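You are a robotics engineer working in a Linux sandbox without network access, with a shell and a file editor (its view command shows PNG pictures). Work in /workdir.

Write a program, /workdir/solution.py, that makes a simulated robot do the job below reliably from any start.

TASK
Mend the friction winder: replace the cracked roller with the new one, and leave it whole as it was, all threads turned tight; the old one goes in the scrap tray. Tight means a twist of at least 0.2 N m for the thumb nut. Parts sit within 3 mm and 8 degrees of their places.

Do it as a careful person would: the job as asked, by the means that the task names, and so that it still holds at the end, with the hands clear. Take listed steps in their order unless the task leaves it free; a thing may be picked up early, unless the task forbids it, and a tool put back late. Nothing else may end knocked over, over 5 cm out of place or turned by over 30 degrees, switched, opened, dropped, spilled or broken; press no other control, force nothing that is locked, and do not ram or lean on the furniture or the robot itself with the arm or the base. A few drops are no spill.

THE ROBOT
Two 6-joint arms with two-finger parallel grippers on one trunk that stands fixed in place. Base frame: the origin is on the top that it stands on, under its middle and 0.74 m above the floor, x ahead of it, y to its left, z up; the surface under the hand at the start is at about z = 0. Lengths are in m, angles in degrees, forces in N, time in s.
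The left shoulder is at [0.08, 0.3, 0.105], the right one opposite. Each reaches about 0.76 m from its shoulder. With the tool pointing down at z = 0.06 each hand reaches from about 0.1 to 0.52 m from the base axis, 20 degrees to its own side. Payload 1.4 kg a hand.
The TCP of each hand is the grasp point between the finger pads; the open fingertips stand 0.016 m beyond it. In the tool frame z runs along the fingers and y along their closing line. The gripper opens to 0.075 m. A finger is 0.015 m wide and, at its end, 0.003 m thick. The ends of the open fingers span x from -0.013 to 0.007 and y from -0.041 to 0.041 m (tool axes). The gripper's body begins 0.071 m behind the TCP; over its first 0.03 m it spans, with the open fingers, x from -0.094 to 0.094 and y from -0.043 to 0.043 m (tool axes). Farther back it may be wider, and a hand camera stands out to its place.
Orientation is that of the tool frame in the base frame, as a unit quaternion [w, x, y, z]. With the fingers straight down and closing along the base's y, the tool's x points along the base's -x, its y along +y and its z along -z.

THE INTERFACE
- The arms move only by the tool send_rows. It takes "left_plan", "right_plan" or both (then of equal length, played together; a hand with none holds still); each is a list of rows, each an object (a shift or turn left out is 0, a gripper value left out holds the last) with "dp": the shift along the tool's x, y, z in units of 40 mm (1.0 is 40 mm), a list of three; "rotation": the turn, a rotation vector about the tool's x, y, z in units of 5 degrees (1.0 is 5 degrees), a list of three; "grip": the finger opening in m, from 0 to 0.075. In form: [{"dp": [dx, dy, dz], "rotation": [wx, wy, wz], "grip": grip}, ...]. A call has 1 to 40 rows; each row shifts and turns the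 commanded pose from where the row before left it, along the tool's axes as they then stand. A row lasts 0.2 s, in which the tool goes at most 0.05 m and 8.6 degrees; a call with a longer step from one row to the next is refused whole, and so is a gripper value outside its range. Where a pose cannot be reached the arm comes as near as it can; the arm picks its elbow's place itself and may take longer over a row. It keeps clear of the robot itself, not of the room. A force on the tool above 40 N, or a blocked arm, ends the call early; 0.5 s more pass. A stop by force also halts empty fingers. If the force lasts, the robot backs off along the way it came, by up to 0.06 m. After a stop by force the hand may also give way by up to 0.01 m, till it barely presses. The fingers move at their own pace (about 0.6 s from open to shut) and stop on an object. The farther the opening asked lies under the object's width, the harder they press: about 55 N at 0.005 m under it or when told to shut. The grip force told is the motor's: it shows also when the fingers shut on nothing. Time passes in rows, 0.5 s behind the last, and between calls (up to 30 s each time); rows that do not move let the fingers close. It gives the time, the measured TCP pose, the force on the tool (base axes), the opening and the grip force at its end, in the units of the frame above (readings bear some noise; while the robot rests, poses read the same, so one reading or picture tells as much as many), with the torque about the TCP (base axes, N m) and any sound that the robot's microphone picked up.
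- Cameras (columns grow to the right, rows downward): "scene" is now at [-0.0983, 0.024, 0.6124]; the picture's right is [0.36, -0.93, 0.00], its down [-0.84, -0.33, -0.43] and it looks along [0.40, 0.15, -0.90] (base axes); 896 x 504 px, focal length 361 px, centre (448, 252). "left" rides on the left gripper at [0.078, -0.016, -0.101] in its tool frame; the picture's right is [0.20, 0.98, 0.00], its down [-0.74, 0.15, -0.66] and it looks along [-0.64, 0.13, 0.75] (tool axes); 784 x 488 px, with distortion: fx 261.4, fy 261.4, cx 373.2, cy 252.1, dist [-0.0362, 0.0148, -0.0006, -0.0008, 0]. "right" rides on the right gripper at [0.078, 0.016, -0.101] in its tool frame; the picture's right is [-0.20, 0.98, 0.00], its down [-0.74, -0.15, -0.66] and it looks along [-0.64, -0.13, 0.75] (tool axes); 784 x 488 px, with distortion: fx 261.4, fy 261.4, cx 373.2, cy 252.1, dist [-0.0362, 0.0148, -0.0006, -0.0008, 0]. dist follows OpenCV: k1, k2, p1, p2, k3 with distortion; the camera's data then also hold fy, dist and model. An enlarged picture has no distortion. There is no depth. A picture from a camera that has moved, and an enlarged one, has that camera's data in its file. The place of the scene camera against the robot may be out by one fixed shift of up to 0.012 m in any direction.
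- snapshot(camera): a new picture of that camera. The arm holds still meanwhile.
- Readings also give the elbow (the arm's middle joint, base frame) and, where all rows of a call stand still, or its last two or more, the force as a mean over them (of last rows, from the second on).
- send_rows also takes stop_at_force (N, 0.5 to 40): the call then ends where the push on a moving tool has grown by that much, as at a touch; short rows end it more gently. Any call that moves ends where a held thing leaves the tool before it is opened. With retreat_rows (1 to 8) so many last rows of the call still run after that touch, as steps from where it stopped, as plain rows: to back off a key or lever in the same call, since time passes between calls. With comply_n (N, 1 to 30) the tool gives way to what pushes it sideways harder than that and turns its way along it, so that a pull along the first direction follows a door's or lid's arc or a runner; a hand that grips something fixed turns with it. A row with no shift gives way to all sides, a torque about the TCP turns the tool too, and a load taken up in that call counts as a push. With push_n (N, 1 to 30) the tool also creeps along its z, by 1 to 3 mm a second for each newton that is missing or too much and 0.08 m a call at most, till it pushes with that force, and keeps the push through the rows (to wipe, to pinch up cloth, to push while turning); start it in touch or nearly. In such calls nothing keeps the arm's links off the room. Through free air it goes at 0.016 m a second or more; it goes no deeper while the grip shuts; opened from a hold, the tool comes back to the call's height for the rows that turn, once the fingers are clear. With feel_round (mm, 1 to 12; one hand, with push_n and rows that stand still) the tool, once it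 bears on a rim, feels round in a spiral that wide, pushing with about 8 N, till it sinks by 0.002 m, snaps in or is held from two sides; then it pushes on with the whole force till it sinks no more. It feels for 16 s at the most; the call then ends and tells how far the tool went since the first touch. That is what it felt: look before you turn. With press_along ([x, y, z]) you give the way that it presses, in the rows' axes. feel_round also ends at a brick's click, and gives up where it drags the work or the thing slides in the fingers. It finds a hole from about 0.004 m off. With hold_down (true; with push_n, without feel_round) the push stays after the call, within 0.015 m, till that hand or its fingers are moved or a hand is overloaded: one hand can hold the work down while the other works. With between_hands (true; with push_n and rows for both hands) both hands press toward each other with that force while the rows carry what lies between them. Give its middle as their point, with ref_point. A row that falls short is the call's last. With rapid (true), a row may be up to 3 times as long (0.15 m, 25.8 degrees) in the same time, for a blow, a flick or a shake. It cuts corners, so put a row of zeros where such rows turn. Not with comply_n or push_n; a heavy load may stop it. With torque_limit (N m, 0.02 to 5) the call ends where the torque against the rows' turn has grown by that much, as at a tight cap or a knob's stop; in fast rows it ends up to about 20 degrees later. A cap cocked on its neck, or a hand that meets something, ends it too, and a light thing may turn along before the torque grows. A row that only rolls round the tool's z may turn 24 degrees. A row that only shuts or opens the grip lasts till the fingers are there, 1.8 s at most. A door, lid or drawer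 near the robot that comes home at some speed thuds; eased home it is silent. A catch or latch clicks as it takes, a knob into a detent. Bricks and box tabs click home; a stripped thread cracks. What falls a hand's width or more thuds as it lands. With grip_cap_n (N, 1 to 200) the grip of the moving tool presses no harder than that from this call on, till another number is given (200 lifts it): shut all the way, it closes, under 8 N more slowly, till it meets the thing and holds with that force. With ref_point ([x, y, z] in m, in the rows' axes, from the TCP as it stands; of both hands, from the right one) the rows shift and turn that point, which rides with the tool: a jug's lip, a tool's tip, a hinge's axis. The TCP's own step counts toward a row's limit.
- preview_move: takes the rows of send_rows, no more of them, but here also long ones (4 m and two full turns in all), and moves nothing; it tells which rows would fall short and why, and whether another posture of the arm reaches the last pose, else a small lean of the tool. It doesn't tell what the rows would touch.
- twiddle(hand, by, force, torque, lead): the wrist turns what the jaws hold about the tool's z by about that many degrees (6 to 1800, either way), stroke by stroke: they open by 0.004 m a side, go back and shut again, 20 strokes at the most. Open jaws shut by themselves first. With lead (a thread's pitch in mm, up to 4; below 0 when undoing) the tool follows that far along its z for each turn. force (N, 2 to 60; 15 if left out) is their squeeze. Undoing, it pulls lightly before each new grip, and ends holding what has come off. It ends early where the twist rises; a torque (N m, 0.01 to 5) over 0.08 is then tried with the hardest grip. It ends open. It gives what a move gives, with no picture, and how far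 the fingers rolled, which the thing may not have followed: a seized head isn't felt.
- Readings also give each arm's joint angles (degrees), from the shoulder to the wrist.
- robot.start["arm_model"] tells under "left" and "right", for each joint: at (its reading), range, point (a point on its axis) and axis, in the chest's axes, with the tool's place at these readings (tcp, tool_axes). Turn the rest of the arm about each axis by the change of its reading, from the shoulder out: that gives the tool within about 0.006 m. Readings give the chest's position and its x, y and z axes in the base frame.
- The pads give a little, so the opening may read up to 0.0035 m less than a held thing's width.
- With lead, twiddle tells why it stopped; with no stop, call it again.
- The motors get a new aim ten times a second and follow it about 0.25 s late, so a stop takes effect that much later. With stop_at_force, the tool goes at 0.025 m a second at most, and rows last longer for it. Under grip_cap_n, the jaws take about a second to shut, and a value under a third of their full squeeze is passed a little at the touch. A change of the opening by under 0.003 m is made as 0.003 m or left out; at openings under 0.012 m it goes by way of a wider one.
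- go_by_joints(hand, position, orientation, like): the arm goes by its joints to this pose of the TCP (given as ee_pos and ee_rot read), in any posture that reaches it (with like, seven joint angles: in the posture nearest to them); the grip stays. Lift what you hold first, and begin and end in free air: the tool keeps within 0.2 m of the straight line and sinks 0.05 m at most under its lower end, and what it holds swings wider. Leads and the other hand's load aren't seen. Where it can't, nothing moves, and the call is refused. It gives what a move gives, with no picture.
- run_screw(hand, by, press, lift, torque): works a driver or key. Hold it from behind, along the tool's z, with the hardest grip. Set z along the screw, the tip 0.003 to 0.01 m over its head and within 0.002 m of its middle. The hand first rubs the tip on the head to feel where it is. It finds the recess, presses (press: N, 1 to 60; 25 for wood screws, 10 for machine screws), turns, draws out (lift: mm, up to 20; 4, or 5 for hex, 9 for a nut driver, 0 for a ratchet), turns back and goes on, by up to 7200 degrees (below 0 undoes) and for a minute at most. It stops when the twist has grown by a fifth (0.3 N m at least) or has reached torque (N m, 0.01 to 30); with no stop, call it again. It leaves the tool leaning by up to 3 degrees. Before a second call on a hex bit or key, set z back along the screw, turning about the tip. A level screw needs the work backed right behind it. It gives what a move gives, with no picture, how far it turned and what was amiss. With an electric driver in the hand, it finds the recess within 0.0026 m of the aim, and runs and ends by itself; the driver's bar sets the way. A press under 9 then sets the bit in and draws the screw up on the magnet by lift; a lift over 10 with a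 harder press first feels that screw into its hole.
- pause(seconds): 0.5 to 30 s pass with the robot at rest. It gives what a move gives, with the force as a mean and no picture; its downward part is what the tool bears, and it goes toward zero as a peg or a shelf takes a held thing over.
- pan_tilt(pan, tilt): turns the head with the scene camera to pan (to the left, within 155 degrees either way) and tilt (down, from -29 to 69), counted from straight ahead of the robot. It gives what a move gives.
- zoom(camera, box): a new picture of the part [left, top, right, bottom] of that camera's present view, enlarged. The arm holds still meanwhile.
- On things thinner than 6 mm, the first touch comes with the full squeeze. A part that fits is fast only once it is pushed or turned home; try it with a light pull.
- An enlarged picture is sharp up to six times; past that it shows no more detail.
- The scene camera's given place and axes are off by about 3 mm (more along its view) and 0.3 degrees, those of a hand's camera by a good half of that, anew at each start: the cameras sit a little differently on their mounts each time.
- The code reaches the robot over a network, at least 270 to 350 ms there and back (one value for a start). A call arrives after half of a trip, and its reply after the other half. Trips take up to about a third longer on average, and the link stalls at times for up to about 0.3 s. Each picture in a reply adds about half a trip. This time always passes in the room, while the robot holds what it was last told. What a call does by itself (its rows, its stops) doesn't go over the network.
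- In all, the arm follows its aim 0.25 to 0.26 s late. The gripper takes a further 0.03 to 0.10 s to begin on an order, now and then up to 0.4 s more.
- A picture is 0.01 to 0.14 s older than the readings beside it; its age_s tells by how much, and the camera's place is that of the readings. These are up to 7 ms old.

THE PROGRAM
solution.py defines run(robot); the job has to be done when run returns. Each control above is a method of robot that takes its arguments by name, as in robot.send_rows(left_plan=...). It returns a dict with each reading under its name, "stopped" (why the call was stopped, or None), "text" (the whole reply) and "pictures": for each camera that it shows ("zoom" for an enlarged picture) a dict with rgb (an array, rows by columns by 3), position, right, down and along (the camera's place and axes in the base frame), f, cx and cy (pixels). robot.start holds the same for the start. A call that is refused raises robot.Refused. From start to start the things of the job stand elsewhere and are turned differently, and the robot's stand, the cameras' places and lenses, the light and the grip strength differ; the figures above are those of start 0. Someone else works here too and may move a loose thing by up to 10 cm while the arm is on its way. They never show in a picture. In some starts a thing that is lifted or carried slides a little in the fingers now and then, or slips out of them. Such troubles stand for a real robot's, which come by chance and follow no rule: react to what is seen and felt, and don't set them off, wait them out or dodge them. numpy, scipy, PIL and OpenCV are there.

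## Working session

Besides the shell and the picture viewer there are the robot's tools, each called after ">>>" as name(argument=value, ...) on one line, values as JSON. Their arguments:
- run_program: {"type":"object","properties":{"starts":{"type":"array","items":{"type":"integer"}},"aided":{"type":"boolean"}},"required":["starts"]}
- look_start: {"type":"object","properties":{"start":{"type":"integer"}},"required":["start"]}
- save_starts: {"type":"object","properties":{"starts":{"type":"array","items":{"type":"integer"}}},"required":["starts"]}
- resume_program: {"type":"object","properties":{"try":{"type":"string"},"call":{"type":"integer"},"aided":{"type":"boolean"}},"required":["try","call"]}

Start 0 reads:
clock: 0.0
left_ee_pos: [0.3977, 0.2964, 0.1233]
left_ee_rot: [-0.012, 0.0, 1.0, -0.002]
left_ft_force: [-0.5, -0.1, 0.3]
left_wrist_torque: [-0.02, 0.0, -0.01]
left_gripper_width: 0.0751
left_finger_force: 0.0
left_joint angles: [0.4, 26.1, 0.0, 73.0, 82.2, 89.7, 0.4]
left_elbow: [0.1962, 0.2993, 0.342]
right_ee_pos: [0.3982, -0.2968, 0.1279]
right_ee_rot: [-0.011, 0.001, 1.0, 0.002]
right_ft_force: [-0.4, 0.1, -0.1]
right_wrist_torque: [0.0, 0.01, -0.03]
right_gripper_width: 0.0751
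right_finger_force: 0.0
right_joint angles: [0.4, 26.2, 0.0, 71.9, 83.2, 89.8, 0.5]
right_elbow: [0.1971, -0.2989, 0.342]
chest position: [-0.0001, 0.0, 0.1048]
chest axes: [[1.0, 0.0, 0.0], [0.0, 1.0, 0.0], [0.0, 0.0, 1.0]]
head pan, tilt: [21.3, 64.7]
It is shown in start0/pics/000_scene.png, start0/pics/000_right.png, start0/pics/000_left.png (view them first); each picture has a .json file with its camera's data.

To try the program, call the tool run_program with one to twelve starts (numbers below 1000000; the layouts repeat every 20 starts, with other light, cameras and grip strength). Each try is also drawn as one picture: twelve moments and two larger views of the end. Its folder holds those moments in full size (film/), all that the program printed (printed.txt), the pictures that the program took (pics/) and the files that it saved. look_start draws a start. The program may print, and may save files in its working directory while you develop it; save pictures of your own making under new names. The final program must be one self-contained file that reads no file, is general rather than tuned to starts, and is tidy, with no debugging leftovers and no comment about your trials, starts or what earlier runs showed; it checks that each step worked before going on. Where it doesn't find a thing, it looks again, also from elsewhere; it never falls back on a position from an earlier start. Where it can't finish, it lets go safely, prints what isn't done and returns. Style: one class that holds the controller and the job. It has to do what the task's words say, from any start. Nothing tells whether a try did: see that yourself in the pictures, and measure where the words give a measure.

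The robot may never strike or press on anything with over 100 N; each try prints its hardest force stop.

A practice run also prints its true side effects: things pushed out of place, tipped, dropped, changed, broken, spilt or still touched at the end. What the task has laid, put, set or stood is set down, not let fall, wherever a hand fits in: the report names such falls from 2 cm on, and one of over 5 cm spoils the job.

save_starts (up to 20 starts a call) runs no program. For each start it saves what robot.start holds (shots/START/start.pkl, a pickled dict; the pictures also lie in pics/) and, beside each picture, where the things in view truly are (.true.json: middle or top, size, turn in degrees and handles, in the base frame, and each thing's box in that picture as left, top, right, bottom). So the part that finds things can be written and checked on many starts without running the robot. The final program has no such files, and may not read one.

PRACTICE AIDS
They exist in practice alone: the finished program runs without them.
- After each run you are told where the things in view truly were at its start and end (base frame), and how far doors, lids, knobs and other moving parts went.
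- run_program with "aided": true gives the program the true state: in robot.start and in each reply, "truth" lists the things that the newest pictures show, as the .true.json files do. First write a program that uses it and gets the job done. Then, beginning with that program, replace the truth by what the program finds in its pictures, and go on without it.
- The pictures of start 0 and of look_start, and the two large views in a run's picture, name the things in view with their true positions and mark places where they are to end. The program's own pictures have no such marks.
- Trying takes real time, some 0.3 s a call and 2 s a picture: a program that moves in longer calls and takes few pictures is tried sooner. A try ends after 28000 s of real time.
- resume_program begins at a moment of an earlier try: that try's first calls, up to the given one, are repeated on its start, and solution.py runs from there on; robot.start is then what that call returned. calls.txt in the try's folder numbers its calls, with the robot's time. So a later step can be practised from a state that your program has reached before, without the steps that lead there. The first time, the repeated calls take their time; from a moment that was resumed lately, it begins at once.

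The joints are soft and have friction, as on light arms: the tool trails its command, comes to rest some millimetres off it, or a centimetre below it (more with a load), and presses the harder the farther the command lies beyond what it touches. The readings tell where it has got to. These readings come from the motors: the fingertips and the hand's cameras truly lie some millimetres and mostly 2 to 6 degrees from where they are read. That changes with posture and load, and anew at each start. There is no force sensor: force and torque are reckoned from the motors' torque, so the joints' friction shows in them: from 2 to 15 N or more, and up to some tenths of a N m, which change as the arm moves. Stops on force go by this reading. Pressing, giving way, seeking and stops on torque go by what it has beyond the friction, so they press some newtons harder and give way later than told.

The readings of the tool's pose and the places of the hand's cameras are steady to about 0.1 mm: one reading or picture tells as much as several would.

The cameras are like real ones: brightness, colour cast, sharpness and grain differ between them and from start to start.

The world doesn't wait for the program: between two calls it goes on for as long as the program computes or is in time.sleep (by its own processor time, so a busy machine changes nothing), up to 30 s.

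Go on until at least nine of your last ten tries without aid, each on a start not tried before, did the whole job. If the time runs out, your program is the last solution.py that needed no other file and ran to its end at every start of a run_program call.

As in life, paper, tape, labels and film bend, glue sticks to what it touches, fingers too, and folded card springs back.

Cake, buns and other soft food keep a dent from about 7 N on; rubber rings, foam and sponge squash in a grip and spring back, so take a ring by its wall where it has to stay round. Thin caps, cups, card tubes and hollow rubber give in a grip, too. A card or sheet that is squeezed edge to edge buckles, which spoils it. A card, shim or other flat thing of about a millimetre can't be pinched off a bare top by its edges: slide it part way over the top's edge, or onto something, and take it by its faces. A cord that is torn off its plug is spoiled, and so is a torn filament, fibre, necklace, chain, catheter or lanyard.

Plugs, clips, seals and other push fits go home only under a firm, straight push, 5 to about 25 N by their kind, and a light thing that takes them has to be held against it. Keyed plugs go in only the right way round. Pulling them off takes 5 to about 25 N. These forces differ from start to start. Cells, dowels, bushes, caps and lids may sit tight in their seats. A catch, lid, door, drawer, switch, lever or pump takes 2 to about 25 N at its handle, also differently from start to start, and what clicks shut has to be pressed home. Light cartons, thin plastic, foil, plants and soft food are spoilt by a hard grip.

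```bash
cd /workdir; ls -laR . | head -50; cat start0/pics/*.json; nproc; free -g; python3 -V
```

```text
.:
total 16
drwxr-xr-x  4 agent agent 4096 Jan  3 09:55 .
drwxr-xr-x 22 root  root  4096 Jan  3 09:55 ..
drwxr-xr-x  2 agent agent 4096 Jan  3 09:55 pics
drwxr-xr-x  3 agent agent 4096 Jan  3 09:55 start0

./pics:
total 8
drwxr-xr-x 2 agent agent 4096 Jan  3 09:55 .
drwxr-xr-x 4 agent agent 4096 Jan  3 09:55 ..

./start0:
total 12
drwxr-xr-x 3 agent agent 4096 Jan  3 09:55 .
drwxr-xr-x 4 agent agent 4096 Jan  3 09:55 ..
drwxr-xr-x 2 agent agent 4096 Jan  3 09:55 pics

./start0/pics:
total 1684
drwxr-xr-x 2 agent agent   4096 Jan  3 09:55 .
drwxr-xr-x 3 agent agent   4096 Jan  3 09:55 ..
-rw-r--r-- 1 agent agent    278 Jan  1  1970 000_left.json
-rw-r--r-- 1 agent agent 452284 Jan  1  1970 000_left.png
-rw-r--r-- 1 agent agent    280 Jan  1  1970 000_right.json
-rw-r--r-- 1 agent agent 521966 Jan  1  1970 000_right.png
-rw-r--r-- 1 agent agent    197 Jan  1  1970 000_scene.json
-rw-r--r-- 1 agent agent 722574 Jan  1  1970 000_scene.png
{"position": [0.3226, 0.2796, 0.2261], "right": [-0.2019, 0.9794, 0.0005], "down": [0.7528, 0.1549, 0.6398], "along": [0.6266, 0.1296, -0.7686], "f": 261.4, "cx": 373.2, "cy": 252.1, "fy": 261.4, "dist": [-0.0362, 0.0148, -0.0006, -0.0008, 0], "model": "radial", "age_s": 0.049}{"position": [0.3225, -0.2811, 0.2306], "right": [0.2051, 0.9787, -0.0008], "down": [0.751, -0.1568, 0.6414], "along": [0.6276, -0.1322, -0.7672], "f": 261.4, "cx": 373.2, "cy": 252.1, "fy": 261.4, "dist": [-0.0362, 0.0148, -0.0006, -0.0008, 0], "model": "radial", "age_s": 0.043}{"position": [-0.0983, 0.024, 0.6124], "right": [0.3627, -0.9319, 0.0], "down": [-0.8425, -0.3279, -0.4274], "along": [0.3983, 0.155, -0.9041], "f": 361.2, "cx": 448.0, "cy": 252.0, "age_s":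 0.047}2
               total        used        free      shared  buff/cache   available
Mem:               3           0           3           0           0           3
Swap:              0           0           0
Python 3.13.15
```

View /workdir/start0/pics/000_scene.png

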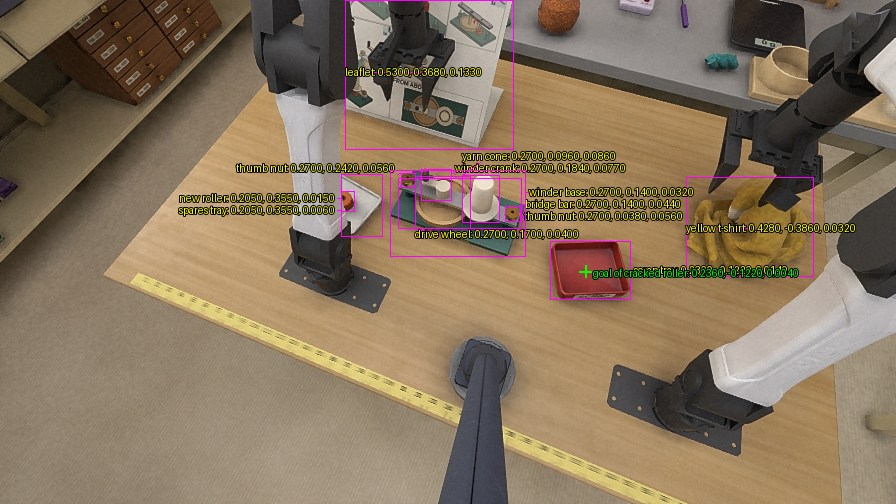

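View /workdir/start0/pics/000_right.png

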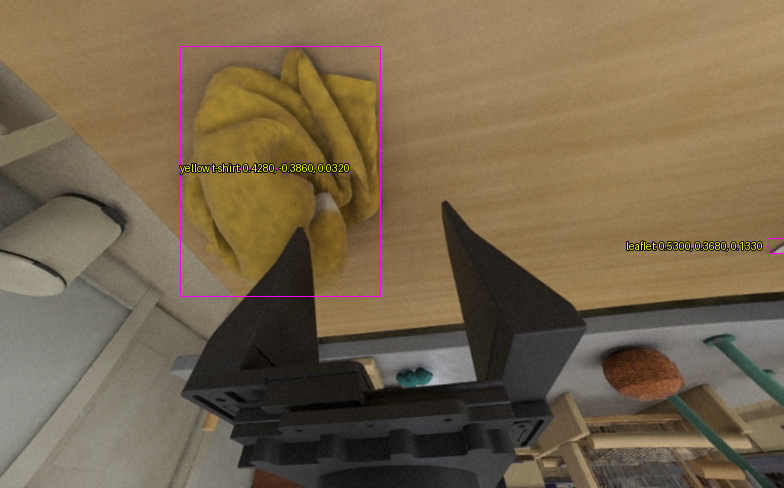

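View /workdir/start0/pics/000_left.png

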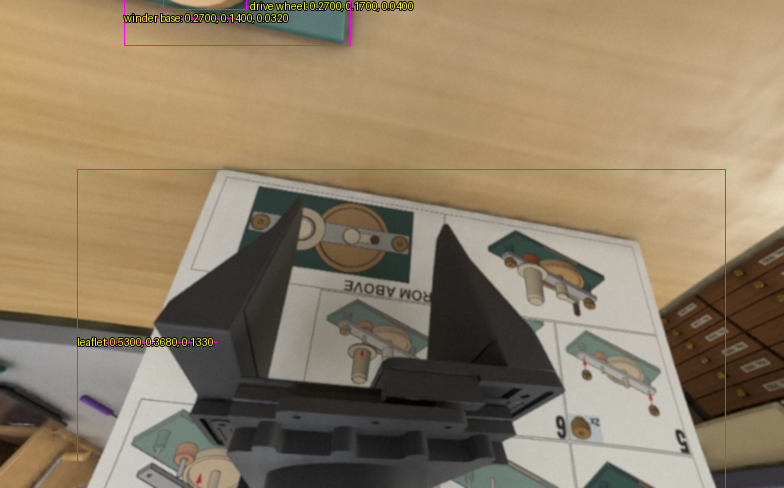

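>>> save_starts(starts=[0,1,2,3,4,5,6,7,8,9,10,11,12,13,14,15,16,17,18,19])

```text
shots/0: start.pkl, pics/000_scene.true.json, pics/000_right.true.json, pics/000_left.true.json
shots/1: start.pkl, pics/000_scene.true.json, pics/000_right.true.json, pics/000_left.true.json
shots/2: start.pkl, pics/000_scene.true.json, pics/000_right.true.json, pics/000_left.true.json
shots/3: start.pkl, pics/000_scene.true.json, pics/000_right.true.json, pics/000_left.true.json
shots/4: start.pkl, pics/000_scene.true.json, pics/000_right.true.json, pics/000_left.true.json
shots/5: start.pkl, pics/000_scene.true.json, pics/000_right.true.json, pics/000_left.true.json
shots/6: start.pkl, pics/000_scene.true.json, pics/000_right.true.json, pics/000_left.true.json
shots/7: start.pkl, pics/000_scene.true.json, pics/000_right.true.json, pics/000_left.true.json
shots/8: start.pkl, pics/000_scene.true.json, pics/000_right.true.json, pics/000_left.true.json
shots/9: start.pkl, pics/000_scene.true.json, pics/000_right.true.json, pics/000_left.true.json
shots/10: start.pkl, pics/000_scene.true.json, pics/000_right.true.json, pics/000_left.true.json
shots/11: start.pkl, pics/000_scene.true.json, pics/000_right.true.json, pics/000_left.true.json
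shots/12: start.pkl, pics/000_scene.true.json, pics/000_right.true.json, pics/000_left.true.json
shots/13: start.pkl, pics/000_scene.true.json, pics/000_right.true.json, pics/000_left.true.json
shots/14: start.pkl, pics/000_scene.true.json, pics/000_right.true.json, pics/000_left.true.json
shots/15: start.pkl, pics/000_scene.true.json, pics/000_right.true.json, pics/000_left.true.json
shots/16: start.pkl, pics/000_scene.true.json, pics/000_right.true.json, pics/000_left.true.json
shots/17: start.pkl, pics/000_scene.true.json, pics/000_right.true.json, pics/000_left.true.json
shots/18: start.pkl, pics/000_scene.true.json, pics/000_right.true.json, pics/000_left.true.json
shots/19: start.pkl, pics/000_scene.true.json, pics/000_right.true.json, pics/000_left.true.json
```

```bash
cd /workdir; cat shots/0/pics/000_scene.true.json; echo; python3 -c "
import pickle
s=pickle.load(open('shots/0/start.pkl','rb'))
for k,v in s.items():
    if k=='pictures':
        for c,p in v.items(): print(c,{a:(b if a!='rgb' else b.shape) for a,b in p.items()})
    else: print(k,repr(v))
"
```

```text
{"time_s": 0.0, "things": [{"name": "drive wheel", "centre": [0.27, 0.17, 0.04], "size": [0.11, 0.11, 0.052], "yaw": -90.0, "tilt": 0, "foot_top_z": [0.014, 0.066], "box": [415, 176, 470, 228]}, {"name": "new roller", "centre": [0.205, 0.355, 0.015], "size": [0.036, 0.036, 0.022], "yaw": -102.0, "tilt": 0, "foot_top_z": [0.004, 0.026], "box": [341, 191, 354, 211]}, {"name": "bridge bar", "centre": [0.27, 0.14, 0.044], "size": [0.232, 0.03, 0.008], "yaw": -90.0, "tilt": 0, "foot_top_z": [0.04, 0.048], "box": [398, 178, 521, 228]}, {"name": "thumb nut", "centre": [0.27, 0.242, 0.056], "size": [0.026, 0.026, 0.016], "yaw": -90.0, "tilt": 0, "foot_top_z": [0.048, 0.064], "box": [401, 173, 415, 187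]}, {"name": "thumb nut", "centre": [0.27, 0.038, 0.056], "size": [0.026, 0.026, 0.016], "yaw": -90.0, "tilt": 0, "foot_top_z": [0.048, 0.064], "box": [505, 206, 520, 221]}, {"name": "winder crank", "centre": [0.27, 0.184, 0.077], "size": [0.054, 0.026, 0.053], "yaw": -90.0, "tilt": 0, "foot_top_z": [0.05, 0.103], "box": [421, 169, 451, 200]}, {"name": "yarn cone", "centre": [0.27, 0.096, 0.086], "size": [0.068, 0.068, 0.074], "yaw": -90.0, "tilt": 0, "foot_top_z": [0.049, 0.123], "box": [462, 175, 499, 222]}, {"name": "winder scrap", "top": [0.236, -0.122, 0.004], "size": [0.114, 0.094], "yaw": -67.0}, {"name": "yellow t-shirt", "centre": [0.428, -0.386, 0.032], "corners": [[0.527, -0.43, 0.002], [0.357, -0.286, 0.004], [0.327, -0.335, 0.004], [0.475, -0.503, 0.008]], "top_z": 0.111, "own_corners": [[0.349, -0.39, 0.001], [0.421, -0.382, 0.001], [0.477, -0.484, 0.001], [0.373, -0.309, 0.001]], "lies_open": 0.2, "neck": [0.512, -0.408, 0.005], "box": [686, 177, 813, 276]}, {"name": "leaflet", "centre": [0.53, 0.368, 0.133], "size": [0.42, 0.193, 0.265], "yaw": -90.0, "tilt": 0, "foot_top_z": [0.0, 0.265], "box": [345, 0, 513, 149]}, {"name": "winder base", "centre": [0.27, 0.14, 0.032], "size": [0.24, 0.116, 0.064], "yaw": -90.0, "tilt": 0, "foot_top_z": [0.0, 0.064], "box": [390, 170, 525, 256]}, {"name": "spares tray", "centre": [0.205, 0.355, 0.006], "size": [0.12, 0.1, 0.012], "yaw": -102.0, "tilt": 0, "foot_top_z": [0.0, 0.012], "box": [341, 174, 382, 236]}, {"name": "scrap tray", "centre": [0.236, -0.122, 0.014], "size": [0.12, 0.1, 0.028], "yaw": -67.0, "tilt": 0, "foot_top_z": [0.0, 0.028], "box": [550, 241, 630, 299]}]}
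stopped None
text 'clock: 0.0\nleft_ee_pos: [0.3977, 0.2964, 0.1233]\nleft_ee_rot: [-0.012, 0.0, 1.0, -0.002]\nleft_ft_force: [-0.5, -0.1, 0.3]\nleft_wrist_torque: [-0.02, 0.0, -0.01]\nleft_gripper_width: 0.0751\nleft_finger_force: 0.0\nleft_joint angles: [0.4, 26.1, 0.0, 73.0, 82.2, 89.7, 0.4]\nleft_elbow: [0.1962, 0.2993, 0.342]\nright_ee_pos: [0.3982, -0.2968, 0.1279]\nright_ee_rot: [-0.011, 0.001, 1.0, 0.002]\nright_ft_force: [-0.4, 0.1, -0.1]\nright_wrist_torque: [0.0, 0.01, -0.03]\nright_gripper_width: 0.0751\nright_finger_force: 0.0\nright_joint angles: [0.4, 26.2, 0.0, 71.9, 83.2, 89.8, 0.5]\nright_elbow: [0.1971, -0.2989, 0.342]\nchest position: [-0.0001, 0.0, 0.1048]\nchest axes: [[1.0, 0.0, 0.0], [0.0, 1.0, 0.0], [0.0, 0.0, 1.0]]\nhead pan, tilt: [21.3, 64.7]'
clock 0.0
left_ee_pos [0.3977, 0.2964, 0.1233]
left_ee_rot [-0.012, 0.0, 1.0, -0.002]
left_ft_force [-0.5, -0.1, 0.3]
left_wrist_torque [-0.02, 0.0, -0.01]
left_gripper_width 0.0751
left_finger_force 0.0
left_joint angles [0.4, 26.1, 0.0, 73.0, 82.2, 89.7, 0.4]
left_elbow [0.1962, 0.2993, 0.342]
right_ee_pos [0.3982, -0.2968, 0.1279]
right_ee_rot [-0.011, 0.001, 1.0, 0.002]
right_ft_force [-0.4, 0.1, -0.1]
right_wrist_torque [0.0, 0.01, -0.03]
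right_gripper_width 0.0751
right_finger_force 0.0
right_joint angles [0.4, 26.2, 0.0, 71.9, 83.2, 89.8, 0.5]
right_elbow [0.1971, -0.2989, 0.342]
chest position [-0.0001, 0.0, 0.1048]
chest axes [[1.0, 0.0, 0.0], [0.0, 1.0, 0.0], [0.0, 0.0, 1.0]]
head pan, tilt [21.3, 64.7]
scene {'position': array([-0.0983,  0.024 ,  0.6124]), 'right': array([ 0.3627, -0.9319,  0.    ]), 'down': array([-0.8425, -0.3279, -0.4274]), 'along': array([ 0.3983,  0.155 , -0.9041]), 'f': 361.2, 'cx': 448.0, 'cy': 252.0, 'age_s': 0.047, 'rgb': (504, 896, 3)}
right {'position': array([ 0.3225, -0.2811,  0.2306]), 'right': array([ 2.051e-01,  9.787e-01, -8.000e-04]), 'down': array([ 0.751 , -0.1568,  0.6414]), 'along': array([ 0.6276, -0.1322, -0.7672]), 'f': 261.4, 'cx': 373.2, 'cy': 252.1, 'fy': 261.4, 'dist': array([-0.0362,  0.0148, -0.0006, -0.0008,  0.    ]), 'model': 'radial', 'age_s': 0.043, 'rgb': (488, 784, 3)}
left {'position': array([0.3226, 0.2796, 0.2261]), 'right': array([-2.019e-01,  9.794e-01,  5.000e-04]), 'down': array([0.7528, 0.1549, 0.6398]), 'along': array([ 0.6266,  0.1296, -0.7686]), 'f': 261.4, 'cx': 373.2, 'cy': 252.1, 'fy': 261.4, 'dist': array([-0.0362,  0.0148, -0.0006, -0.0008,  0.    ]), 'model': 'radial', 'age_s': 0.049, 'rgb': (488, 784, 3)}
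arm_model {'left': {'at': [0.41, 26.11, 0.01, 73.04, 82.2, 89.73, 0.38], 'range': [[-148.0, 173.0], [-88.0, 118.0], [0.0, 0.0], [2.0, 175.0], [-88.0, 88.0], [2.0, 178.0], [-118.0, 118.0]], 'point': [[0.06, 0.3, -0.0409], [0.08, 0.2998, 0.0], [0.08, 0.2998, 0.0], [0.1962, 0.299, 0.2371], [0.4476, 0.2972, 0.2574], [0.4853, 0.2969, 0.1825], [0.445, 0.2971, 0.1481]], 'axis': [[0.0, 0.0, -1.0], [0.0072, 1.0, 0.0], [0.0, 0.0, 0.0], [0.0072, 1.0, 0.0], [0.0072, 1.0, 0.0], [0.9997, -0.0072, -0.0236], [0.0236, 0.0046, 0.9997]], 'slides': [False, False, False, False, False, False, False], 'tcp': [0.3979, 0.2965, 0.0182], 'tool_axes': [[-0.9997, 0.0006, 0.0236], [0.0005, 1.0, -0.0046], [-0.0236, -0.0046, -0.9997]]}, 'right': {'at': [0.39, 26.19, 0.0, 71.85, 83.2, 89.83, 0.5], 'range': [[-148.0, 173.0], [-88.0, 118.0], [0.0, 0.0], [2.0, 175.0], [-88.0, 88.0], [2.0, 178.0], [-118.0, 118.0]], 'point': [[0.06, -0.3, -0.0409], [0.08, -0.2998, 0.0], [0.08, -0.2998, 0.0], [0.1965, -0.2991, 0.2369], [0.4475, -0.2974, 0.2621], [0.4854, -0.2971, 0.1872], [0.4451, -0.2973, 0.1528]], 'axis': [[0.0, 0.0, 1.0], [-0.0068, 1.0, 0.0], [0.0, 0.0, 0.0], [-0.0068, 1.0, 0.0], [-0.0068, 1.0, 0.0], [-0.9997, -0.0068, 0.0216], [-0.0216, 0.0028, -0.9998]], 'slides': [False, False, False, False, False, False, False], 'tcp': [0.3983, -0.2968, 0.0228], 'tool_axes': [[-0.9998, 0.0019, 0.0216], [0.0019, 1.0, 0.0028], [-0.0216, 0.0028, -0.9998]]}}
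```

```bash
cd /workdir; python3 -c "
import json,pickle
for i in range(20):
    t=json.load(open(f'shots/{i}/pics/000_scene.true.json'))
    s=pickle.load(open(f'shots/{i}/start.pkl','rb'))
    print('---',i, s['pictures']['scene']['position'], s.get('head pan, tilt'), s['left_ee_pos'], s['right_ee_pos'])
    L = t if isinstance(t,list) else t.get('things',t)
    for o in L: print('  ',{k:v for k,v in o.items() if k not in('box',)})
" | cut -c1-220 | head -120; pip list 2>/dev/null
```

```text
--- 0 [-0.0983  0.024   0.6124] [21.3, 64.7] [0.3977, 0.2964, 0.1233] [0.3982, -0.2968, 0.1279]
   {'name': 'drive wheel', 'centre': [0.27, 0.17, 0.04], 'size': [0.11, 0.11, 0.052], 'yaw': -90.0, 'tilt': 0, 'foot_top_z': [0.014, 0.066]}
   {'name': 'new roller', 'centre': [0.205, 0.355, 0.015], 'size': [0.036, 0.036, 0.022], 'yaw': -102.0, 'tilt': 0, 'foot_top_z': [0.004, 0.026]}
   {'name': 'bridge bar', 'centre': [0.27, 0.14, 0.044], 'size': [0.232, 0.03, 0.008], 'yaw': -90.0, 'tilt': 0, 'foot_top_z': [0.04, 0.048]}
   {'name': 'thumb nut', 'centre': [0.27, 0.242, 0.056], 'size': [0.026, 0.026, 0.016], 'yaw': -90.0, 'tilt': 0, 'foot_top_z': [0.048, 0.064]}
   {'name': 'thumb nut', 'centre': [0.27, 0.038, 0.056], 'size': [0.026, 0.026, 0.016], 'yaw': -90.0, 'tilt': 0, 'foot_top_z': [0.048, 0.064]}
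   {'name': 'winder crank', 'centre': [0.27, 0.184, 0.077], 'size': [0.054, 0.026, 0.053], 'yaw': -90.0, 'tilt': 0, 'foot_top_z': [0.05, 0.103]}
   {'name': 'yarn cone', 'centre': [0.27, 0.096, 0.086], 'size': [0.068, 0.068, 0.074], 'yaw': -90.0, 'tilt': 0, 'foot_top_z': [0.049, 0.123]}
   {'name': 'winder scrap', 'top': [0.236, -0.122, 0.004], 'size': [0.114, 0.094], 'yaw': -67.0}
   {'name': 'yellow t-shirt', 'centre': [0.428, -0.386, 0.032], 'corners': [[0.527, -0.43, 0.002], [0.357, -0.286, 0.004], [0.327, -0.335, 0.004], [0.475, -0.503, 0.008]], 'top_z': 0.111, 'own_corners': [[0.349, -0.39, 0
   {'name': 'leaflet', 'centre': [0.53, 0.368, 0.133], 'size': [0.42, 0.193, 0.265], 'yaw': -90.0, 'tilt': 0, 'foot_top_z': [0.0, 0.265]}
   {'name': 'winder base', 'centre': [0.27, 0.14, 0.032], 'size': [0.24, 0.116, 0.064], 'yaw': -90.0, 'tilt': 0, 'foot_top_z': [0.0, 0.064]}
   {'name': 'spares tray', 'centre': [0.205, 0.355, 0.006], 'size': [0.12, 0.1, 0.012], 'yaw': -102.0, 'tilt': 0, 'foot_top_z': [0.0, 0.012]}
   {'name': 'scrap tray', 'centre': [0.236, -0.122, 0.014], 'size': [0.12, 0.1, 0.028], 'yaw': -67.0, 'tilt': 0, 'foot_top_z': [0.0, 0.028]}
--- 1 [-0.0937  0.0142  0.6139] [12.1, 63.5] [0.3973, 0.2959, 0.1093] [0.3968, -0.2965, 0.118]
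   {'name': 'drive wheel', 'centre': [0.27, 0.22, 0.04], 'size': [0.11, 0.11, 0.052], 'yaw': -90.0, 'tilt': 0, 'foot_top_z': [0.014, 0.066]}
   {'name': 'bridge bar', 'centre': [0.27, 0.19, 0.044], 'size': [0.232, 0.03, 0.008], 'yaw': -90.0, 'tilt': 0, 'foot_top_z': [0.04, 0.048]}
   {'name': 'thumb nut', 'centre': [0.27, 0.292, 0.056], 'size': [0.026, 0.026, 0.016], 'yaw': -90.0, 'tilt': 0, 'foot_top_z': [0.048, 0.064]}
   {'name': 'thumb nut', 'centre': [0.27, 0.088, 0.056], 'size': [0.026, 0.026, 0.016], 'yaw': -90.0, 'tilt': 0, 'foot_top_z': [0.048, 0.064]}
   {'name': 'winder crank', 'centre': [0.27, 0.234, 0.077], 'size': [0.054, 0.026, 0.053], 'yaw': -90.0, 'tilt': 0, 'foot_top_z': [0.05, 0.103]}
   {'name': 'yarn cone', 'centre': [0.27, 0.146, 0.086], 'size': [0.068, 0.068, 0.074], 'yaw': -90.0, 'tilt': 0, 'foot_top_z': [0.049, 0.123]}
   {'name': 'cracked roller', 'centre': [0.27, 0.147, 0.025], 'size': [0.036, 0.036, 0.022], 'yaw': -90.0, 'tilt': 0, 'foot_top_z': [0.014, 0.036]}
   {'name': 'winder scrap', 'top': [0.267, -0.075, 0.004], 'size': [0.114, 0.094], 'yaw': -97.0}
   {'name': 'yellow t-shirt', 'centre': [0.428, -0.336, 0.032], 'corners': [[0.527, -0.38, 0.002], [0.357, -0.236, 0.004], [0.327, -0.285, 0.004], [0.475, -0.453, 0.008]], 'top_z': 0.111, 'own_corners': [[0.349, -0.34, 0
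   {'name': 'winder base', 'centre': [0.27, 0.19, 0.032], 'size': [0.24, 0.116, 0.064], 'yaw': -90.0, 'tilt': 0, 'foot_top_z': [0.0, 0.064]}
   {'name': 'leaflet', 'centre': [0.536, 0.485, 0.133], 'size': [0.42, 0.193, 0.265], 'yaw': -93.0, 'tilt': 0, 'foot_top_z': [0.0, 0.265]}
   {'name': 'spares tray', 'centre': [0.199, 0.416, 0.006], 'size': [0.12, 0.1, 0.012], 'yaw': -98.0, 'tilt': 0, 'foot_top_z': [0.0, 0.012]}
   {'name': 'scrap tray', 'centre': [0.267, -0.075, 0.014], 'size': [0.12, 0.1, 0.028], 'yaw': -97.0, 'tilt': 0, 'foot_top_z': [0.0, 0.028]}
--- 2 [-0.0852  0.0253  0.6247] [18.7, 55.1] [0.3929, 0.296, 0.1099] [0.3969, -0.2961, 0.1164]
   {'name': 'drive wheel', 'centre': [0.27, 0.17, 0.04], 'size': [0.11, 0.11, 0.052], 'yaw': -90.0, 'tilt': 0, 'foot_top_z': [0.014, 0.066]}
   {'name': 'new roller', 'centre': [0.236, 0.369, 0.015], 'size': [0.036, 0.036, 0.022], 'yaw': -116.0, 'tilt': 0, 'foot_top_z': [0.004, 0.026]}
   {'name': 'bridge bar', 'centre': [0.27, 0.14, 0.044], 'size': [0.232, 0.03, 0.008], 'yaw': -90.0, 'tilt': 0, 'foot_top_z': [0.04, 0.048]}
   {'name': 'thumb nut', 'centre': [0.27, 0.242, 0.056], 'size': [0.026, 0.026, 0.016], 'yaw': -90.0, 'tilt': 0, 'foot_top_z': [0.048, 0.064]}
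   {'name': 'thumb nut', 'centre': [0.27, 0.038, 0.056], 'size': [0.026, 0.026, 0.016], 'yaw': -90.0, 'tilt': 0, 'foot_top_z': [0.048, 0.064]}
   {'name': 'winder crank', 'centre': [0.27, 0.184, 0.077], 'size': [0.054, 0.026, 0.053], 'yaw': -90.0, 'tilt': 0, 'foot_top_z': [0.05, 0.103]}
   {'name': 'yarn cone', 'centre': [0.27, 0.096, 0.086], 'size': [0.068, 0.068, 0.074], 'yaw': -90.0, 'tilt': 0, 'foot_top_z': [0.049, 0.123]}
   {'name': 'winder scrap', 'top': [0.279, -0.128, 0.004], 'size': [0.114, 0.094], 'yaw': -119.0}
   {'name': 'yellow t-shirt', 'centre': [0.428, -0.386, 0.032], 'corners': [[0.527, -0.43, 0.002], [0.357, -0.286, 0.004], [0.327, -0.335, 0.004], [0.475, -0.503, 0.008]], 'top_z': 0.111, 'own_corners': [[0.349, -0.39, 0
   {'name': 'leaflet', 'centre': [0.53, 0.301, 0.133], 'size': [0.42, 0.193, 0.265], 'yaw': -87.0, 'tilt': 0, 'foot_top_z': [0.0, 0.265]}
   {'name': 'spares tray', 'centre': [0.236, 0.369, 0.006], 'size': [0.12, 0.1, 0.012], 'yaw': -116.0, 'tilt': 0, 'foot_top_z': [0.0, 0.012]}
   {'name': 'winder base', 'centre': [0.27, 0.14, 0.032], 'size': [0.24, 0.116, 0.064], 'yaw': -90.0, 'tilt': 0, 'foot_top_z': [0.0, 0.064]}
   {'name': 'scrap tray', 'centre': [0.279, -0.128, 0.014], 'size': [0.12, 0.1, 0.028], 'yaw': -119.0, 'tilt': 0, 'foot_top_z': [0.0, 0.028]}
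   {'name': 'yarn guide', 'centre': [0.787, 0.292, 0.224], 'handles': [[0.786, 0.292, 0.224]], 'moves': 'slides', 'axis': [0.0, 0.0, 1.0], 'now': -0.0, 'shut_open': [0.0, 0.012]}
--- 3 [-0.1032  0.0247  0.6092] [23.6, 67.6] [0.3938, 0.2964, 0.1125] [0.3977, -0.2964, 0.1174]
   {'name': 'drive wheel', 'centre': [0.22, 0.17, 0.04], 'size': [0.11, 0.11, 0.052], 'yaw': -90.0, 'tilt': 0, 'foot_top_z': [0.014, 0.066]}
   {'name': 'new roller', 'centre': [0.212, 0.363, 0.015], 'size': [0.036, 0.036, 0.022], 'yaw': -103.0, 'tilt': 0, 'foot_top_z': [0.004, 0.026]}
   {'name': 'bridge bar', 'centre': [0.22, 0.14, 0.044], 'size': [0.232, 0.03, 0.008], 'yaw': -90.0, 'tilt': 0, 'foot_top_z': [0.04, 0.048]}
   {'name': 'thumb nut', 'centre': [0.22, 0.242, 0.056], 'size': [0.026, 0.026, 0.016], 'yaw': -90.0, 'tilt': 0, 'foot_top_z': [0.048, 0.064]}
   {'name': 'thumb nut', 'centre': [0.22, 0.038, 0.056], 'size': [0.026, 0.026, 0.016], 'yaw': -90.0, 'tilt': 0, 'foot_top_z': [0.048, 0.064]}
   {'name': 'winder crank', 'centre': [0.22, 0.184, 0.077], 'size': [0.054, 0.026, 0.053], 'yaw': -90.0, 'tilt': 0, 'foot_top_z': [0.05, 0.103]}
   {'name': 'yarn cone', 'centre': [0.22, 0.096, 0.086], 'size': [0.068, 0.068, 0.074], 'yaw': -90.0, 'tilt': 0, 'foot_top_z': [0.049, 0.123]}
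   {'name': 'winder scrap', 'top': [0.217, -0.115, 0.004], 'size': [0.114, 0.094], 'yaw': -98.0}
   {'name': 'yellow t-shirt', 'centre': [0.378, -0.386, 0.032], 'corners': [[0.477, -0.43, 0.002], [0.307, -0.286, 0.004], [0.277, -0.335, 0.004], [0.425, -0.503, 0.008]], 'top_z': 0.111, 'own_corners': [[0.299, -0.39, 0
   {'name': 'leaflet', 'centre': [0.53, 0.299, 0.133], 'size': [0.42, 0.193, 0.265], 'yaw': -96.0, 'tilt': 0, 'foot_top_z': [0.0, 0.265]}
   {'name': 'spares tray', 'centre': [0.212, 0.363, 0.006], 'size': [0.12, 0.1, 0.012], 'yaw': -103.0, 'tilt': 0, 'foot_top_z': [0.0, 0.012]}
   {'name': 'winder base', 'centre': [0.22, 0.14, 0.032], 'size': [0.24, 0.116, 0.064], 'yaw': -90.0, 'tilt': 0, 'foot_top_z': [0.0, 0.064]}
   {'name': 'scrap tray', 'centre': [0.217, -0.115, 0.014], 'size': [0.12, 0.1, 0.028], 'yaw': -98.0, 'tilt': 0, 'foot_top_z': [0.0, 0.028]}
   {'name': 'mini skein', 'centre': [0.81, -0.3, 0.037], 'size': [0.068, 0.034, 0.033], 'yaw': -70.0, 'tilt': 0, 'foot_top_z': [0.02, 0.053]}
--- 4 [-0.0961  0.0219  0.6136] [19.0, 63.7] [0.3976, 0.2961, 0.11] [0.3959, -0.2966, 0.1191]
   {'name': 'drive wheel', 'centre': [0.27, 0.22, 0.04], 'size': [0.11, 0.11, 0.052], 'yaw': -90.0, 'tilt': 0, 'foot_top_z': [0.014, 0.066]}
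   {'name': 'bridge bar', 'centre': [0.27, 0.19, 0.044], 'size': [0.232, 0.03, 0.008], 'yaw': -90.0, 'tilt': 0, 'foot_top_z': [0.04, 0.048]}
   {'name': 'thumb nut', 'centre': [0.27, 0.292, 0.056], 'size': [0.026, 0.026, 0.016], 'yaw': -90.0, 'tilt': 0, 'foot_top_z': [0.048, 0.064]}
   {'name': 'thumb nut', 'centre': [0.27, 0.088, 0.056], 'size': [0.026, 0.026, 0.016], 'yaw': -90.0, 'tilt': 0, 'foot_top_z': [0.048, 0.064]}
   {'name': 'winder crank', 'centre': [0.27, 0.234, 0.077], 'size': [0.054, 0.026, 0.053], 'yaw': -90.0, 'tilt': 0, 'foot_top_z': [0.05, 0.103]}
   {'name': 'yarn cone', 'centre': [0.27, 0.146, 0.086], 'size': [0.068, 0.068, 0.074], 'yaw': -90.0, 'tilt': 0, 'foot_top_z': [0.049, 0.123]}
   {'name': 'winder scrap', 'top': [0.193, -0.04, 0.004], 'size': [0.114, 0.094], 'yaw': -113.0}
   {'name': 'yellow t-shirt', 'centre': [0.428, -0.336, 0.032], 'corners': [[0.527, -0.38, 0.002], [0.357, -0.236, 0.004], [0.327, -0.285, 0.004], [0.475, -0.453, 0.008]], 'top_z': 0.111, 'own_corners': [[0.349, -0.34, 0
   {'name': 'winder base', 'centre': [0.27, 0.19, 0.032], 'size': [0.24, 0.116, 0.064], 'yaw': -90.0, 'tilt': 0, 'foot_top_z': [0.0, 0.064]}
   {'name': 'leaflet', 'centre': [0.591, 0.351, 0.133], 'size': [0.42, 0.193, 0.265], 'yaw': -92.0, 'tilt': 0, 'foot_top_z': [0.0, 0.265]}
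   {'name': 'spares tray', 'centre': [0.211, 0.433, 0.006], 'size': [0.12, 0.1, 0.012], 'yaw': -76.0, 'tilt': 0, 'foot_top_z': [0.0, 0.012]}
   {'name': 'scrap tray', 'centre': [0.193, -0.04, 0.014], 'size': [0.12, 0.1, 0.028], 'yaw': -113.0, 'tilt': 0, 'foot_top_z': [0.0, 0.028]}
--- 5 [-0.1    -0.0058  0.608 ] [-5.5, 68.8] [0.3947, 0.2966, 0.1095] [0.3986, -0.2955, 0.1161]
   {'name': 'drive wheel', 'centre': [0.27, 0.17, 0.04], 'size': [0.11, 0.11, 0.052], 'yaw': -90.0, 'tilt': 0, 'foot_top_z': [0.014, 0.066]}
   {'name': 'new roller', 'centre': [0.221, 0.35, 0.015], 'size': [0.036, 0.036, 0.022], 'yaw': -97.0, 'tilt': 0, 'foot_top_z': [0.004, 0.026]}
   {'name': 'bridge bar', 'centre': [0.27, 0.14, 0.044], 'size': [0.232, 0.03, 0.008], 'yaw': -90.0, 'tilt': 0, 'foot_top_z': [0.04, 0.048]}
   {'name': 'thumb nut', 'centre': [0.27, 0.242, 0.056], 'size': [0.026, 0.026, 0.016], 'yaw': -90.0, 'tilt': 0, 'foot_top_z': [0.048, 0.064]}
   {'name': 'thumb nut', 'centre': [0.27, 0.038, 0.056], 'size': [0.026, 0.026, 0.016], 'yaw': -90.0, 'tilt': 0, 'foot_top_z': [0.048, 0.064]}
   {'name': 'winder crank', 'centre': [0.27, 0.184, 0.077], 'size': [0.054, 0.026, 0.053], 'yaw': -90.0, 'tilt': 0, 'foot_top_z': [0.05, 0.103]}
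   {'name': 'yarn cone', 'centre': [0.27, 0.096, 0.086], 'size': [0.068, 0.068, 0.074], 'yaw': -90.0, 'tilt': 0, 'foot_top_z': [0.049, 0.123]}
   {'name': 'cracked roller', 'centre': [0.27, 0.097, 0.025], 'size': [0.036, 0.036, 0.022], 'yaw': -90.0, 'tilt': 0, 'foot_top_z': [0.014, 0.036]}
   {'name': 'winder scrap', 'top': [0.19, -0.07, 0.004], 'size': [0.114, 0.094], 'yaw': 141.0}
   {'name': 'yellow t-shirt', 'centre': [0.428, -0.386, 0.032], 'corners': [[0.527, -0.43, 0.002], [0.357, -0.286, 0.004], [0.327, -0.335, 0.004], [0.475, -0.503, 0.008]], 'top_z': 0.111, 'own_corners': [[0.349, -0.39, 0
   {'name': 'leaflet', 'centre': [0.531, 0.419, 0.133], 'size': [0.42, 0.193, 0.265], 'yaw': -89.0, 'tilt': 0, 'foot_top_z': [0.0, 0.265]}
   {'name': 'spares tray', 'centre': [0.221, 0.35, 0.006], 'size': [0.12, 0.1, 0.012], 'yaw': -97.0, 'tilt': 0, 'foot_top_z': [0.0, 0.012]}
   {'name': 'winder base', 'centre': [0.27, 0.14, 0.032], 'size': [0.24, 0.116, 0.064], 'yaw': -90.0, 'tilt': 0, 'foot_top_z': [0.0, 0.064]}
   {'name': 'scrap tray', 'centre': [0.19, -0.07, 0.014], 'size': [0.12, 0.1, 0.028], 'yaw': 141.0, 'tilt': 0, 'foot_top_z': [0.0, 0.028]}
--- 6 [-0.0861 -0.0045  0.6195] [-3.4, 59.0] [0.3955, 0.2963, 0.1113] [0.3955, -0.2966, 0.1192]
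   {'name': 'drive wheel', 'centre': [0.27, 0.17, 0.04], 'size': [0.11, 0.11, 0.052], 'yaw': -90.0, 'tilt': 0, 'foot_top_z': [0.014, 0.066]}
   {'name': 'new roller', 'centre': [0.198, 0.372, 0.015], 'size': [0.036, 0.036, 0.022], 'yaw': -103.0, 'tilt': 0, 'foot_top_z': [0.004, 0.026]}
   {'name': 'bridge bar', 'centre': [0.27, 0.14, 0.044], 'size': [0.232, 0.03, 0.008], 'yaw': -90.0, 'tilt': 0, 'foot_top_z': [0.04, 0.048]}
   {'name': 'thumb nut', 'centre': [0.27, 0.242, 0.056], 'size': [0.026, 0.026, 0.016], 'yaw': -90.0, 'tilt': 0, 'foot_top_z': [0.048, 0.064]}
   {'name': 'thumb nut', 'centre': [0.27, 0.038, 0.056], 'size': [0.026, 0.026, 0.016], 'yaw': -90.0, 'tilt': 0, 'foot_top_z': [0.048, 0.064]}
   {'name': 'winder crank', 'centre': [0.27, 0.184, 0.077], 'size': [0.054, 0.026, 0.053], 'yaw': -90.0, 'tilt': 0, 'foot_top_z': [0.05, 0.103]}
   {'name': 'yarn cone', 'centre': [0.27, 0.096, 0.086], 'size': [0.068, 0.068, 0.074], 'yaw': -90.0, 'tilt': 0, 'foot_top_z': [0.049, 0.123]}
   {'name': 'winder scrap', 'top': [0.252, -0.106, 0.004], 'size': [0.114, 0.094], 'yaw': -64.0}
   {'name': 'yellow t-shirt', 'centre': [0.428, -0.386, 0.032], 'corners': [[0.527, -0.43, 0.002], [0.357, -0.286, 0.004], [0.327, -0.335, 0.004], [0.475, -0.503, 0.008]], 'top_z': 0.111, 'own_corners': [[0.349, -0.39, 0
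   {'name': 'leaflet', 'centre': [0.527, 0.351, 0.133], 'size': [0.42, 0.193, 0.265], 'yaw': -92.0, 'tilt': 0, 'foot_top_z': [0.0, 0.265]}
   {'name': 'winder base', 'centre': [0.27, 0.14, 0.032], 'size': [0.24, 0.116, 0.064], 'yaw': -90.0, 'tilt': 0, 'foot_top_z': [0.0, 0.064]}
   {'name': 'spares tray', 'centre': [0.198, 0.372, 0.006], 'size': [0.12, 0.1, 0.012], 'yaw': -103.0, 'tilt': 0, 'foot_top_z': [0.0, 0.012]}
   {'name': 'scrap tray', 'centre': [0.252, -0.106, 0.014], 'size': [0.12, 0.1, 0.028], 'yaw': -64.0, 'tilt': 0, 'foot_top_z': [0.0, 0.028]}
   {'name': 'yarn guide', 'centre': [0.787, 0.292, 0.224], 'handles': [[0.786, 0.292, 0.224]], 'moves': 'slides', 'axis': [0.0, 0.0, 1.0], 'now': -0.0, 'shut_open': [0.0, 0.012]}
--- 7 [-0.0903  0.0186  0.6177] [15.0, 60.4] [0.3969, 0.2964, 0.1021] [0.3974, -0.2967, 0.1173]
   {'name': 'drive wheel', 'centre': [0.27, 0.17, 0.04], 'size': [0.11, 0.11, 0.052], 'yaw': -90.0, 'tilt': 0, 'foot_top_z': [0.014, 0.066]}
   {'name': 'new roller', 'centre': [0.292, 0.359, 0.015], 'size': [0.036, 0.036, 0.022], 'yaw': -94.0, 'tilt': 0, 'foot_top_z': [0.004, 0.026]}
   {'name': 'bridge bar', 'centre': [0.27, 0.14, 0.044], 'size': [0.232, 0.03, 0.008], 'yaw': -90.0, 'tilt': 0, 'foot_top_z': [0.04, 0.048]}
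   {'name': 'thumb nut', 'centre': [0.27, 0.242, 0.056], 'size': [0.026, 0.026, 0.016], 'yaw': -90.0, 'tilt': 0, 'foot_top_z': [0.048, 0.064]}
   {'name': 'thumb nut', 'centre': [0.27, 0.038, 0.056], 'size': [0.026, 0.026, 0.016], 'yaw': -90.0, 'tilt': 0, 'foot_top_z': [0.048, 0.064]}
   {'name': 'winder crank', 'centre': [0.27, 0.184, 0.077], 'size': [0.054, 0.026, 0.053], 'yaw': -90.0, 'tilt': 0, 'foot_top_z': [0.05, 0.103]}
   {'name': 'yarn cone', 'centre': [0.27, 0.096, 0.086], 'size': [0.068, 0.068, 0.074], 'yaw': -90.0, 'tilt': 0, 'foot_top_z': [0.049, 0.123]}
   {'name': 'winder scrap', 'top': [0.272, -0.099, 0.004], 'size': [0.114, 0.094], 'yaw': -97.0}
   {'name': 'yellow t-shirt', 'centre': [0.428, -0.386, 0.032], 'corners': [[0.527, -0.43, 0.002], [0.357, -0.286, 0.004], [0.327, -0.335, 0.004], [0.475, -0.503, 0.008]], 'top_z': 0.111, 'own_corners': [[0.349, -0.39, 0
   {'name': 'spares tray', 'centre': [0.292, 0.359, 0.006], 'size': [0.12, 0.1, 0.012], 'yaw': -94.0, 'tilt': 0, 'foot_top_z': [0.0, 0.012]}
   {'name': 'leaflet', 'centre': [0.596, 0.285, 0.133], 'size': [0.42, 0.193, 0.265], 'yaw': -89.0, 'tilt': 0, 'foot_top_z': [0.0, 0.265]}
   {'name': 'winder base', 'centre': [0.27, 0.14, 0.032], 'size': [0.24, 0.116, 0.064], 'yaw': -90.0, 'tilt': 0, 'foot_top_z': [0.0, 0.064]}
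   {'name': 'scrap tray', 'centre': [0.272, -0.099, 0.014], 'size': [0.12, 0.1, 0.028], 'yaw': -97.0, 'tilt': 0, 'foot_top_z': [0.0, 0.028]}
   {'name': 'yarn guide', 'centre': [0.787, 0.292, 0.224], 'handles': [[0.786, 0.292, 0.224]], 'moves': 'slides', 'axis': [0.0, 0.0, 1.0], 'now': -0.0, 'shut_open': [0.0, 0.012]}
--- 8 [-0.0909  0.0286  0.6202] [22.5, 58.4] [0.3975, 0.2967, 0.1026] [0.3967, -0.2963, 0.1177]
   {'name': 'drive wheel', 'centre': [0.22, 0.17, 0.04], 'size': [0.11, 0.11, 0.052], 'yaw': -90.0, 'tilt': 0, 'foot_top_z': [0.014, 0.066]}
   {'name': 'new roller', 'centre': [0.206, 0.351, 0.015], 'size': [0.036, 0.036, 0.022], 'yaw': -77.0, 'tilt': 0, 'foot_top_z': [0.004, 0.026]}
   {'name': 'bridge bar', 'centre': [0.22, 0.14, 0.044], 'size': [0.232, 0.03, 0.008], 'yaw': -90.0, 'tilt': 0, 'foot_top_z': [0.04, 0.048]}Traceback (most recent call last):
  File "<string>", line 8, in <module>
    for o in L: print('  ',{k:v for k,v in o.items() if k not in('box',)})
                ~~~~~^^^^^^^^^^^^^^^^^^^^^^^^^^^^^^^^^^^^^^^^^^^^^^^^^^^^^
BrokenPipeError: [Errno 32] Broken pipe
```

```bash
cd /workdir; python3 -c "
import json,pickle
for i in range(20):
    t=json.load(open(f'shots/{i}/pics/000_scene.true.json'))
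    s=pickle.load(open(f'shots/{i}/start.pkl','rb'))
    d={}
    for c in ['scene','left','right']:
        for o in json.load(open(f'shots/{i}/pics/000_{c}.true.json'))['things']: d[o['name']]=o
    def f(n):
        o=d.get(n)
        return '%s (%.3f %.3f %4d)'%(n[:6],o['centre'][0],o['centre'][1],o['yaw']) if o else n[:6]+' ---------------'
    print('%2d'%i,f('winder base'),f('yarn cone'),f('winder crank'),f('spares tray'),f('new roller'),f('scrap tray'),f('leaflet'), [n for n in d if n not in ('winder base','yarn cone','winder crank','spares tray','new roller','scrap tray','leaflet','drive wheel','bridge bar','thumb nut','winder scrap','yellow t-shirt','cracked roller')])
"; python3 -m pip list 2>/dev/null; python3 -c "import cv2,scipy,numpy;print(cv2.__version__,scipy.__version__,numpy.__version__)"; python3 -c "import matplotlib; print(matplotlib.__version__)"; which gcc g++
python3 -c "
from PIL import Image
ims=[Image.open(f'/workdir/shots/{i}/pics/000_scene.png') for i in range(20)]
for k in range(2):
    W=Image.new('RGB',(3*597,4*336))
    for j in range(10):
        W.paste(ims[k*10+j].resize((597,336),Image.LANCZOS),((j%3)*597,(j//3)*336))
    W.save(f'/workdir/pics/all{k}.png')
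"
```

```text
 0 winder (0.270 0.140  -90) yarn c (0.270 0.096  -90) winder (0.270 0.184  -90) spares (0.205 0.355 -102) new ro (0.205 0.355 -102) scrap  (0.236 -0.122  -67) leafle (0.530 0.368  -90) []
 1 winder (0.270 0.190  -90) yarn c (0.270 0.146  -90) winder (0.270 0.234  -90) spares (0.199 0.416  -98) new ro --------------- scrap  (0.267 -0.075  -97) leafle (0.536 0.485  -93) []
 2 winder (0.270 0.140  -90) yarn c (0.270 0.096  -90) winder (0.270 0.184  -90) spares (0.236 0.369 -116) new ro (0.236 0.369 -116) scrap  (0.279 -0.128 -119) leafle (0.530 0.301  -87) ['yarn guide']
 3 winder (0.220 0.140  -90) yarn c (0.220 0.096  -90) winder (0.220 0.184  -90) spares (0.212 0.363 -103) new ro (0.212 0.363 -103) scrap  (0.217 -0.115  -98) leafle (0.530 0.299  -96) ['mini skein']
 4 winder (0.270 0.190  -90) yarn c (0.270 0.146  -90) winder (0.270 0.234  -90) spares (0.211 0.433  -76) new ro --------------- scrap  (0.193 -0.040 -113) leafle (0.591 0.351  -92) []
 5 winder (0.270 0.140  -90) yarn c (0.270 0.096  -90) winder (0.270 0.184  -90) spares (0.221 0.350  -97) new ro (0.221 0.350  -97) scrap  (0.190 -0.070  141) leafle (0.531 0.419  -89) []
 6 winder (0.270 0.140  -90) yarn c (0.270 0.096  -90) winder (0.270 0.184  -90) spares (0.198 0.372 -103) new ro (0.198 0.372 -103) scrap  (0.252 -0.106  -64) leafle (0.527 0.351  -92) ['yarn guide']
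 7 winder (0.270 0.140  -90) yarn c (0.270 0.096  -90) winder (0.270 0.184  -90) spares (0.292 0.359  -94) new ro (0.292 0.359  -94) scrap  (0.272 -0.099  -97) leafle (0.596 0.285  -89) ['yarn guide']
 8 winder (0.220 0.140  -90) yarn c (0.220 0.096  -90) winder (0.220 0.184  -90) spares (0.206 0.351  -77) new ro (0.206 0.351  -77) scrap  (0.198 -0.114 -109) leafle (0.528 0.441  -91) ['mini skein']
 9 winder (0.220 0.140  -90) yarn c (0.220 0.096  -90) winder (0.220 0.184  -90) spares (0.208 0.363  -78) new ro (0.208 0.363  -78) scrap  (0.207 -0.133 -123) leafle (0.514 0.424  -94) ['yarn guide', 'mini skein']
10 winder (0.270 0.190  -90) yarn c (0.270 0.146  -90) winder (0.270 0.234  -90) spares (0.216 0.415 -112) new ro --------------- scrap  (0.285 -0.076  -84) leafle (0.553 0.360  -85) []
11 winder (0.270 0.140  -90) yarn c (0.270 0.096  -90) winder (0.270 0.184  -90) spares (0.200 0.394 -113) new ro --------------- scrap  (0.191 -0.100 -104) leafle (0.540 0.278  -70) []
12 winder (0.270 0.140  -90) yarn c (0.270 0.096  -90) winder (0.270 0.184  -90) spares (0.222 0.361 -107) new ro (0.222 0.361 -107) scrap  (0.275 -0.125 -110) leafle (0.534 0.397  -94) []
13 winder (0.270 0.140  -90) yarn c (0.270 0.096  -90) winder (0.270 0.184  -90) spares (0.228 0.384 -126) new ro (0.228 0.384 -126) scrap  (0.233 -0.109  -96) leafle (0.528 0.425  -98) ['yarn guide']
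14 winder (0.270 0.040  -90) yarn c (0.270 -0.004  -90) winder (0.270 0.084  -90) spares (0.276 0.262 -122) new ro (0.276 0.262 -122) scrap  (0.287 -0.201  -54) leafle (0.530 0.242  -86) []
15 winder (0.220 0.190  -90) yarn c (0.220 0.146  -90) winder (0.220 0.234  -90) spares (0.188 0.425  -71) new ro --------------- scrap  (0.178 -0.035  163) leafle (0.553 0.355  -89) ['yarn guide', 'mini skein']
16 winder (0.220 0.140  -90) yarn c (0.220 0.096  -90) winder (0.220 0.184  -90) spares (0.186 0.366  -95) new ro (0.186 0.366  -95) scrap  (0.157 -0.132  -70) leafle (0.480 0.291 -107) ['mini skein']
17 winder (0.270 0.140  -90) yarn c (0.270 0.096  -90) winder (0.270 0.184  -90) spares (0.268 0.359  -70) new ro (0.268 0.359  -70) scrap  (0.238 -0.109  -81) leafle (0.517 0.359  -92) ['yarn guide']
18 winder (0.220 0.140  -90) yarn c (0.220 0.096  -90) winder (0.220 0.184  -90) spares (0.225 0.382 -108) new ro --------------- scrap  (0.188 -0.128  -97) leafle (0.544 0.444  -91) ['yarn guide', 'mini skein']
19 winder (0.270 0.140  -90) yarn c (0.270 0.096  -90) winder (0.270 0.184  -90) spares (0.205 0.350  -99) new ro (0.205 0.350  -99) scrap  (0.265 -0.100 -127) leafle (0.559 0.429  -79) []
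4.12.0 1.16.1 2.3.5Traceback (most recent call last):
  File "<string>", line 1, in <module>
    import matplotlib; print(matplotlib.__version__)
    ^^^^^^^^^^^^^^^^^
ModuleNotFoundError: No module named 'matplotlib'
which: no gcc in (/usr/local/sbin:/usr/local/bin:/usr/sbin:/usr/bin:/sbin:/bin)
which: no g++ in (/usr/local/sbin:/usr/local/bin:/usr/sbin:/usr/bin:/sbin:/bin)
```

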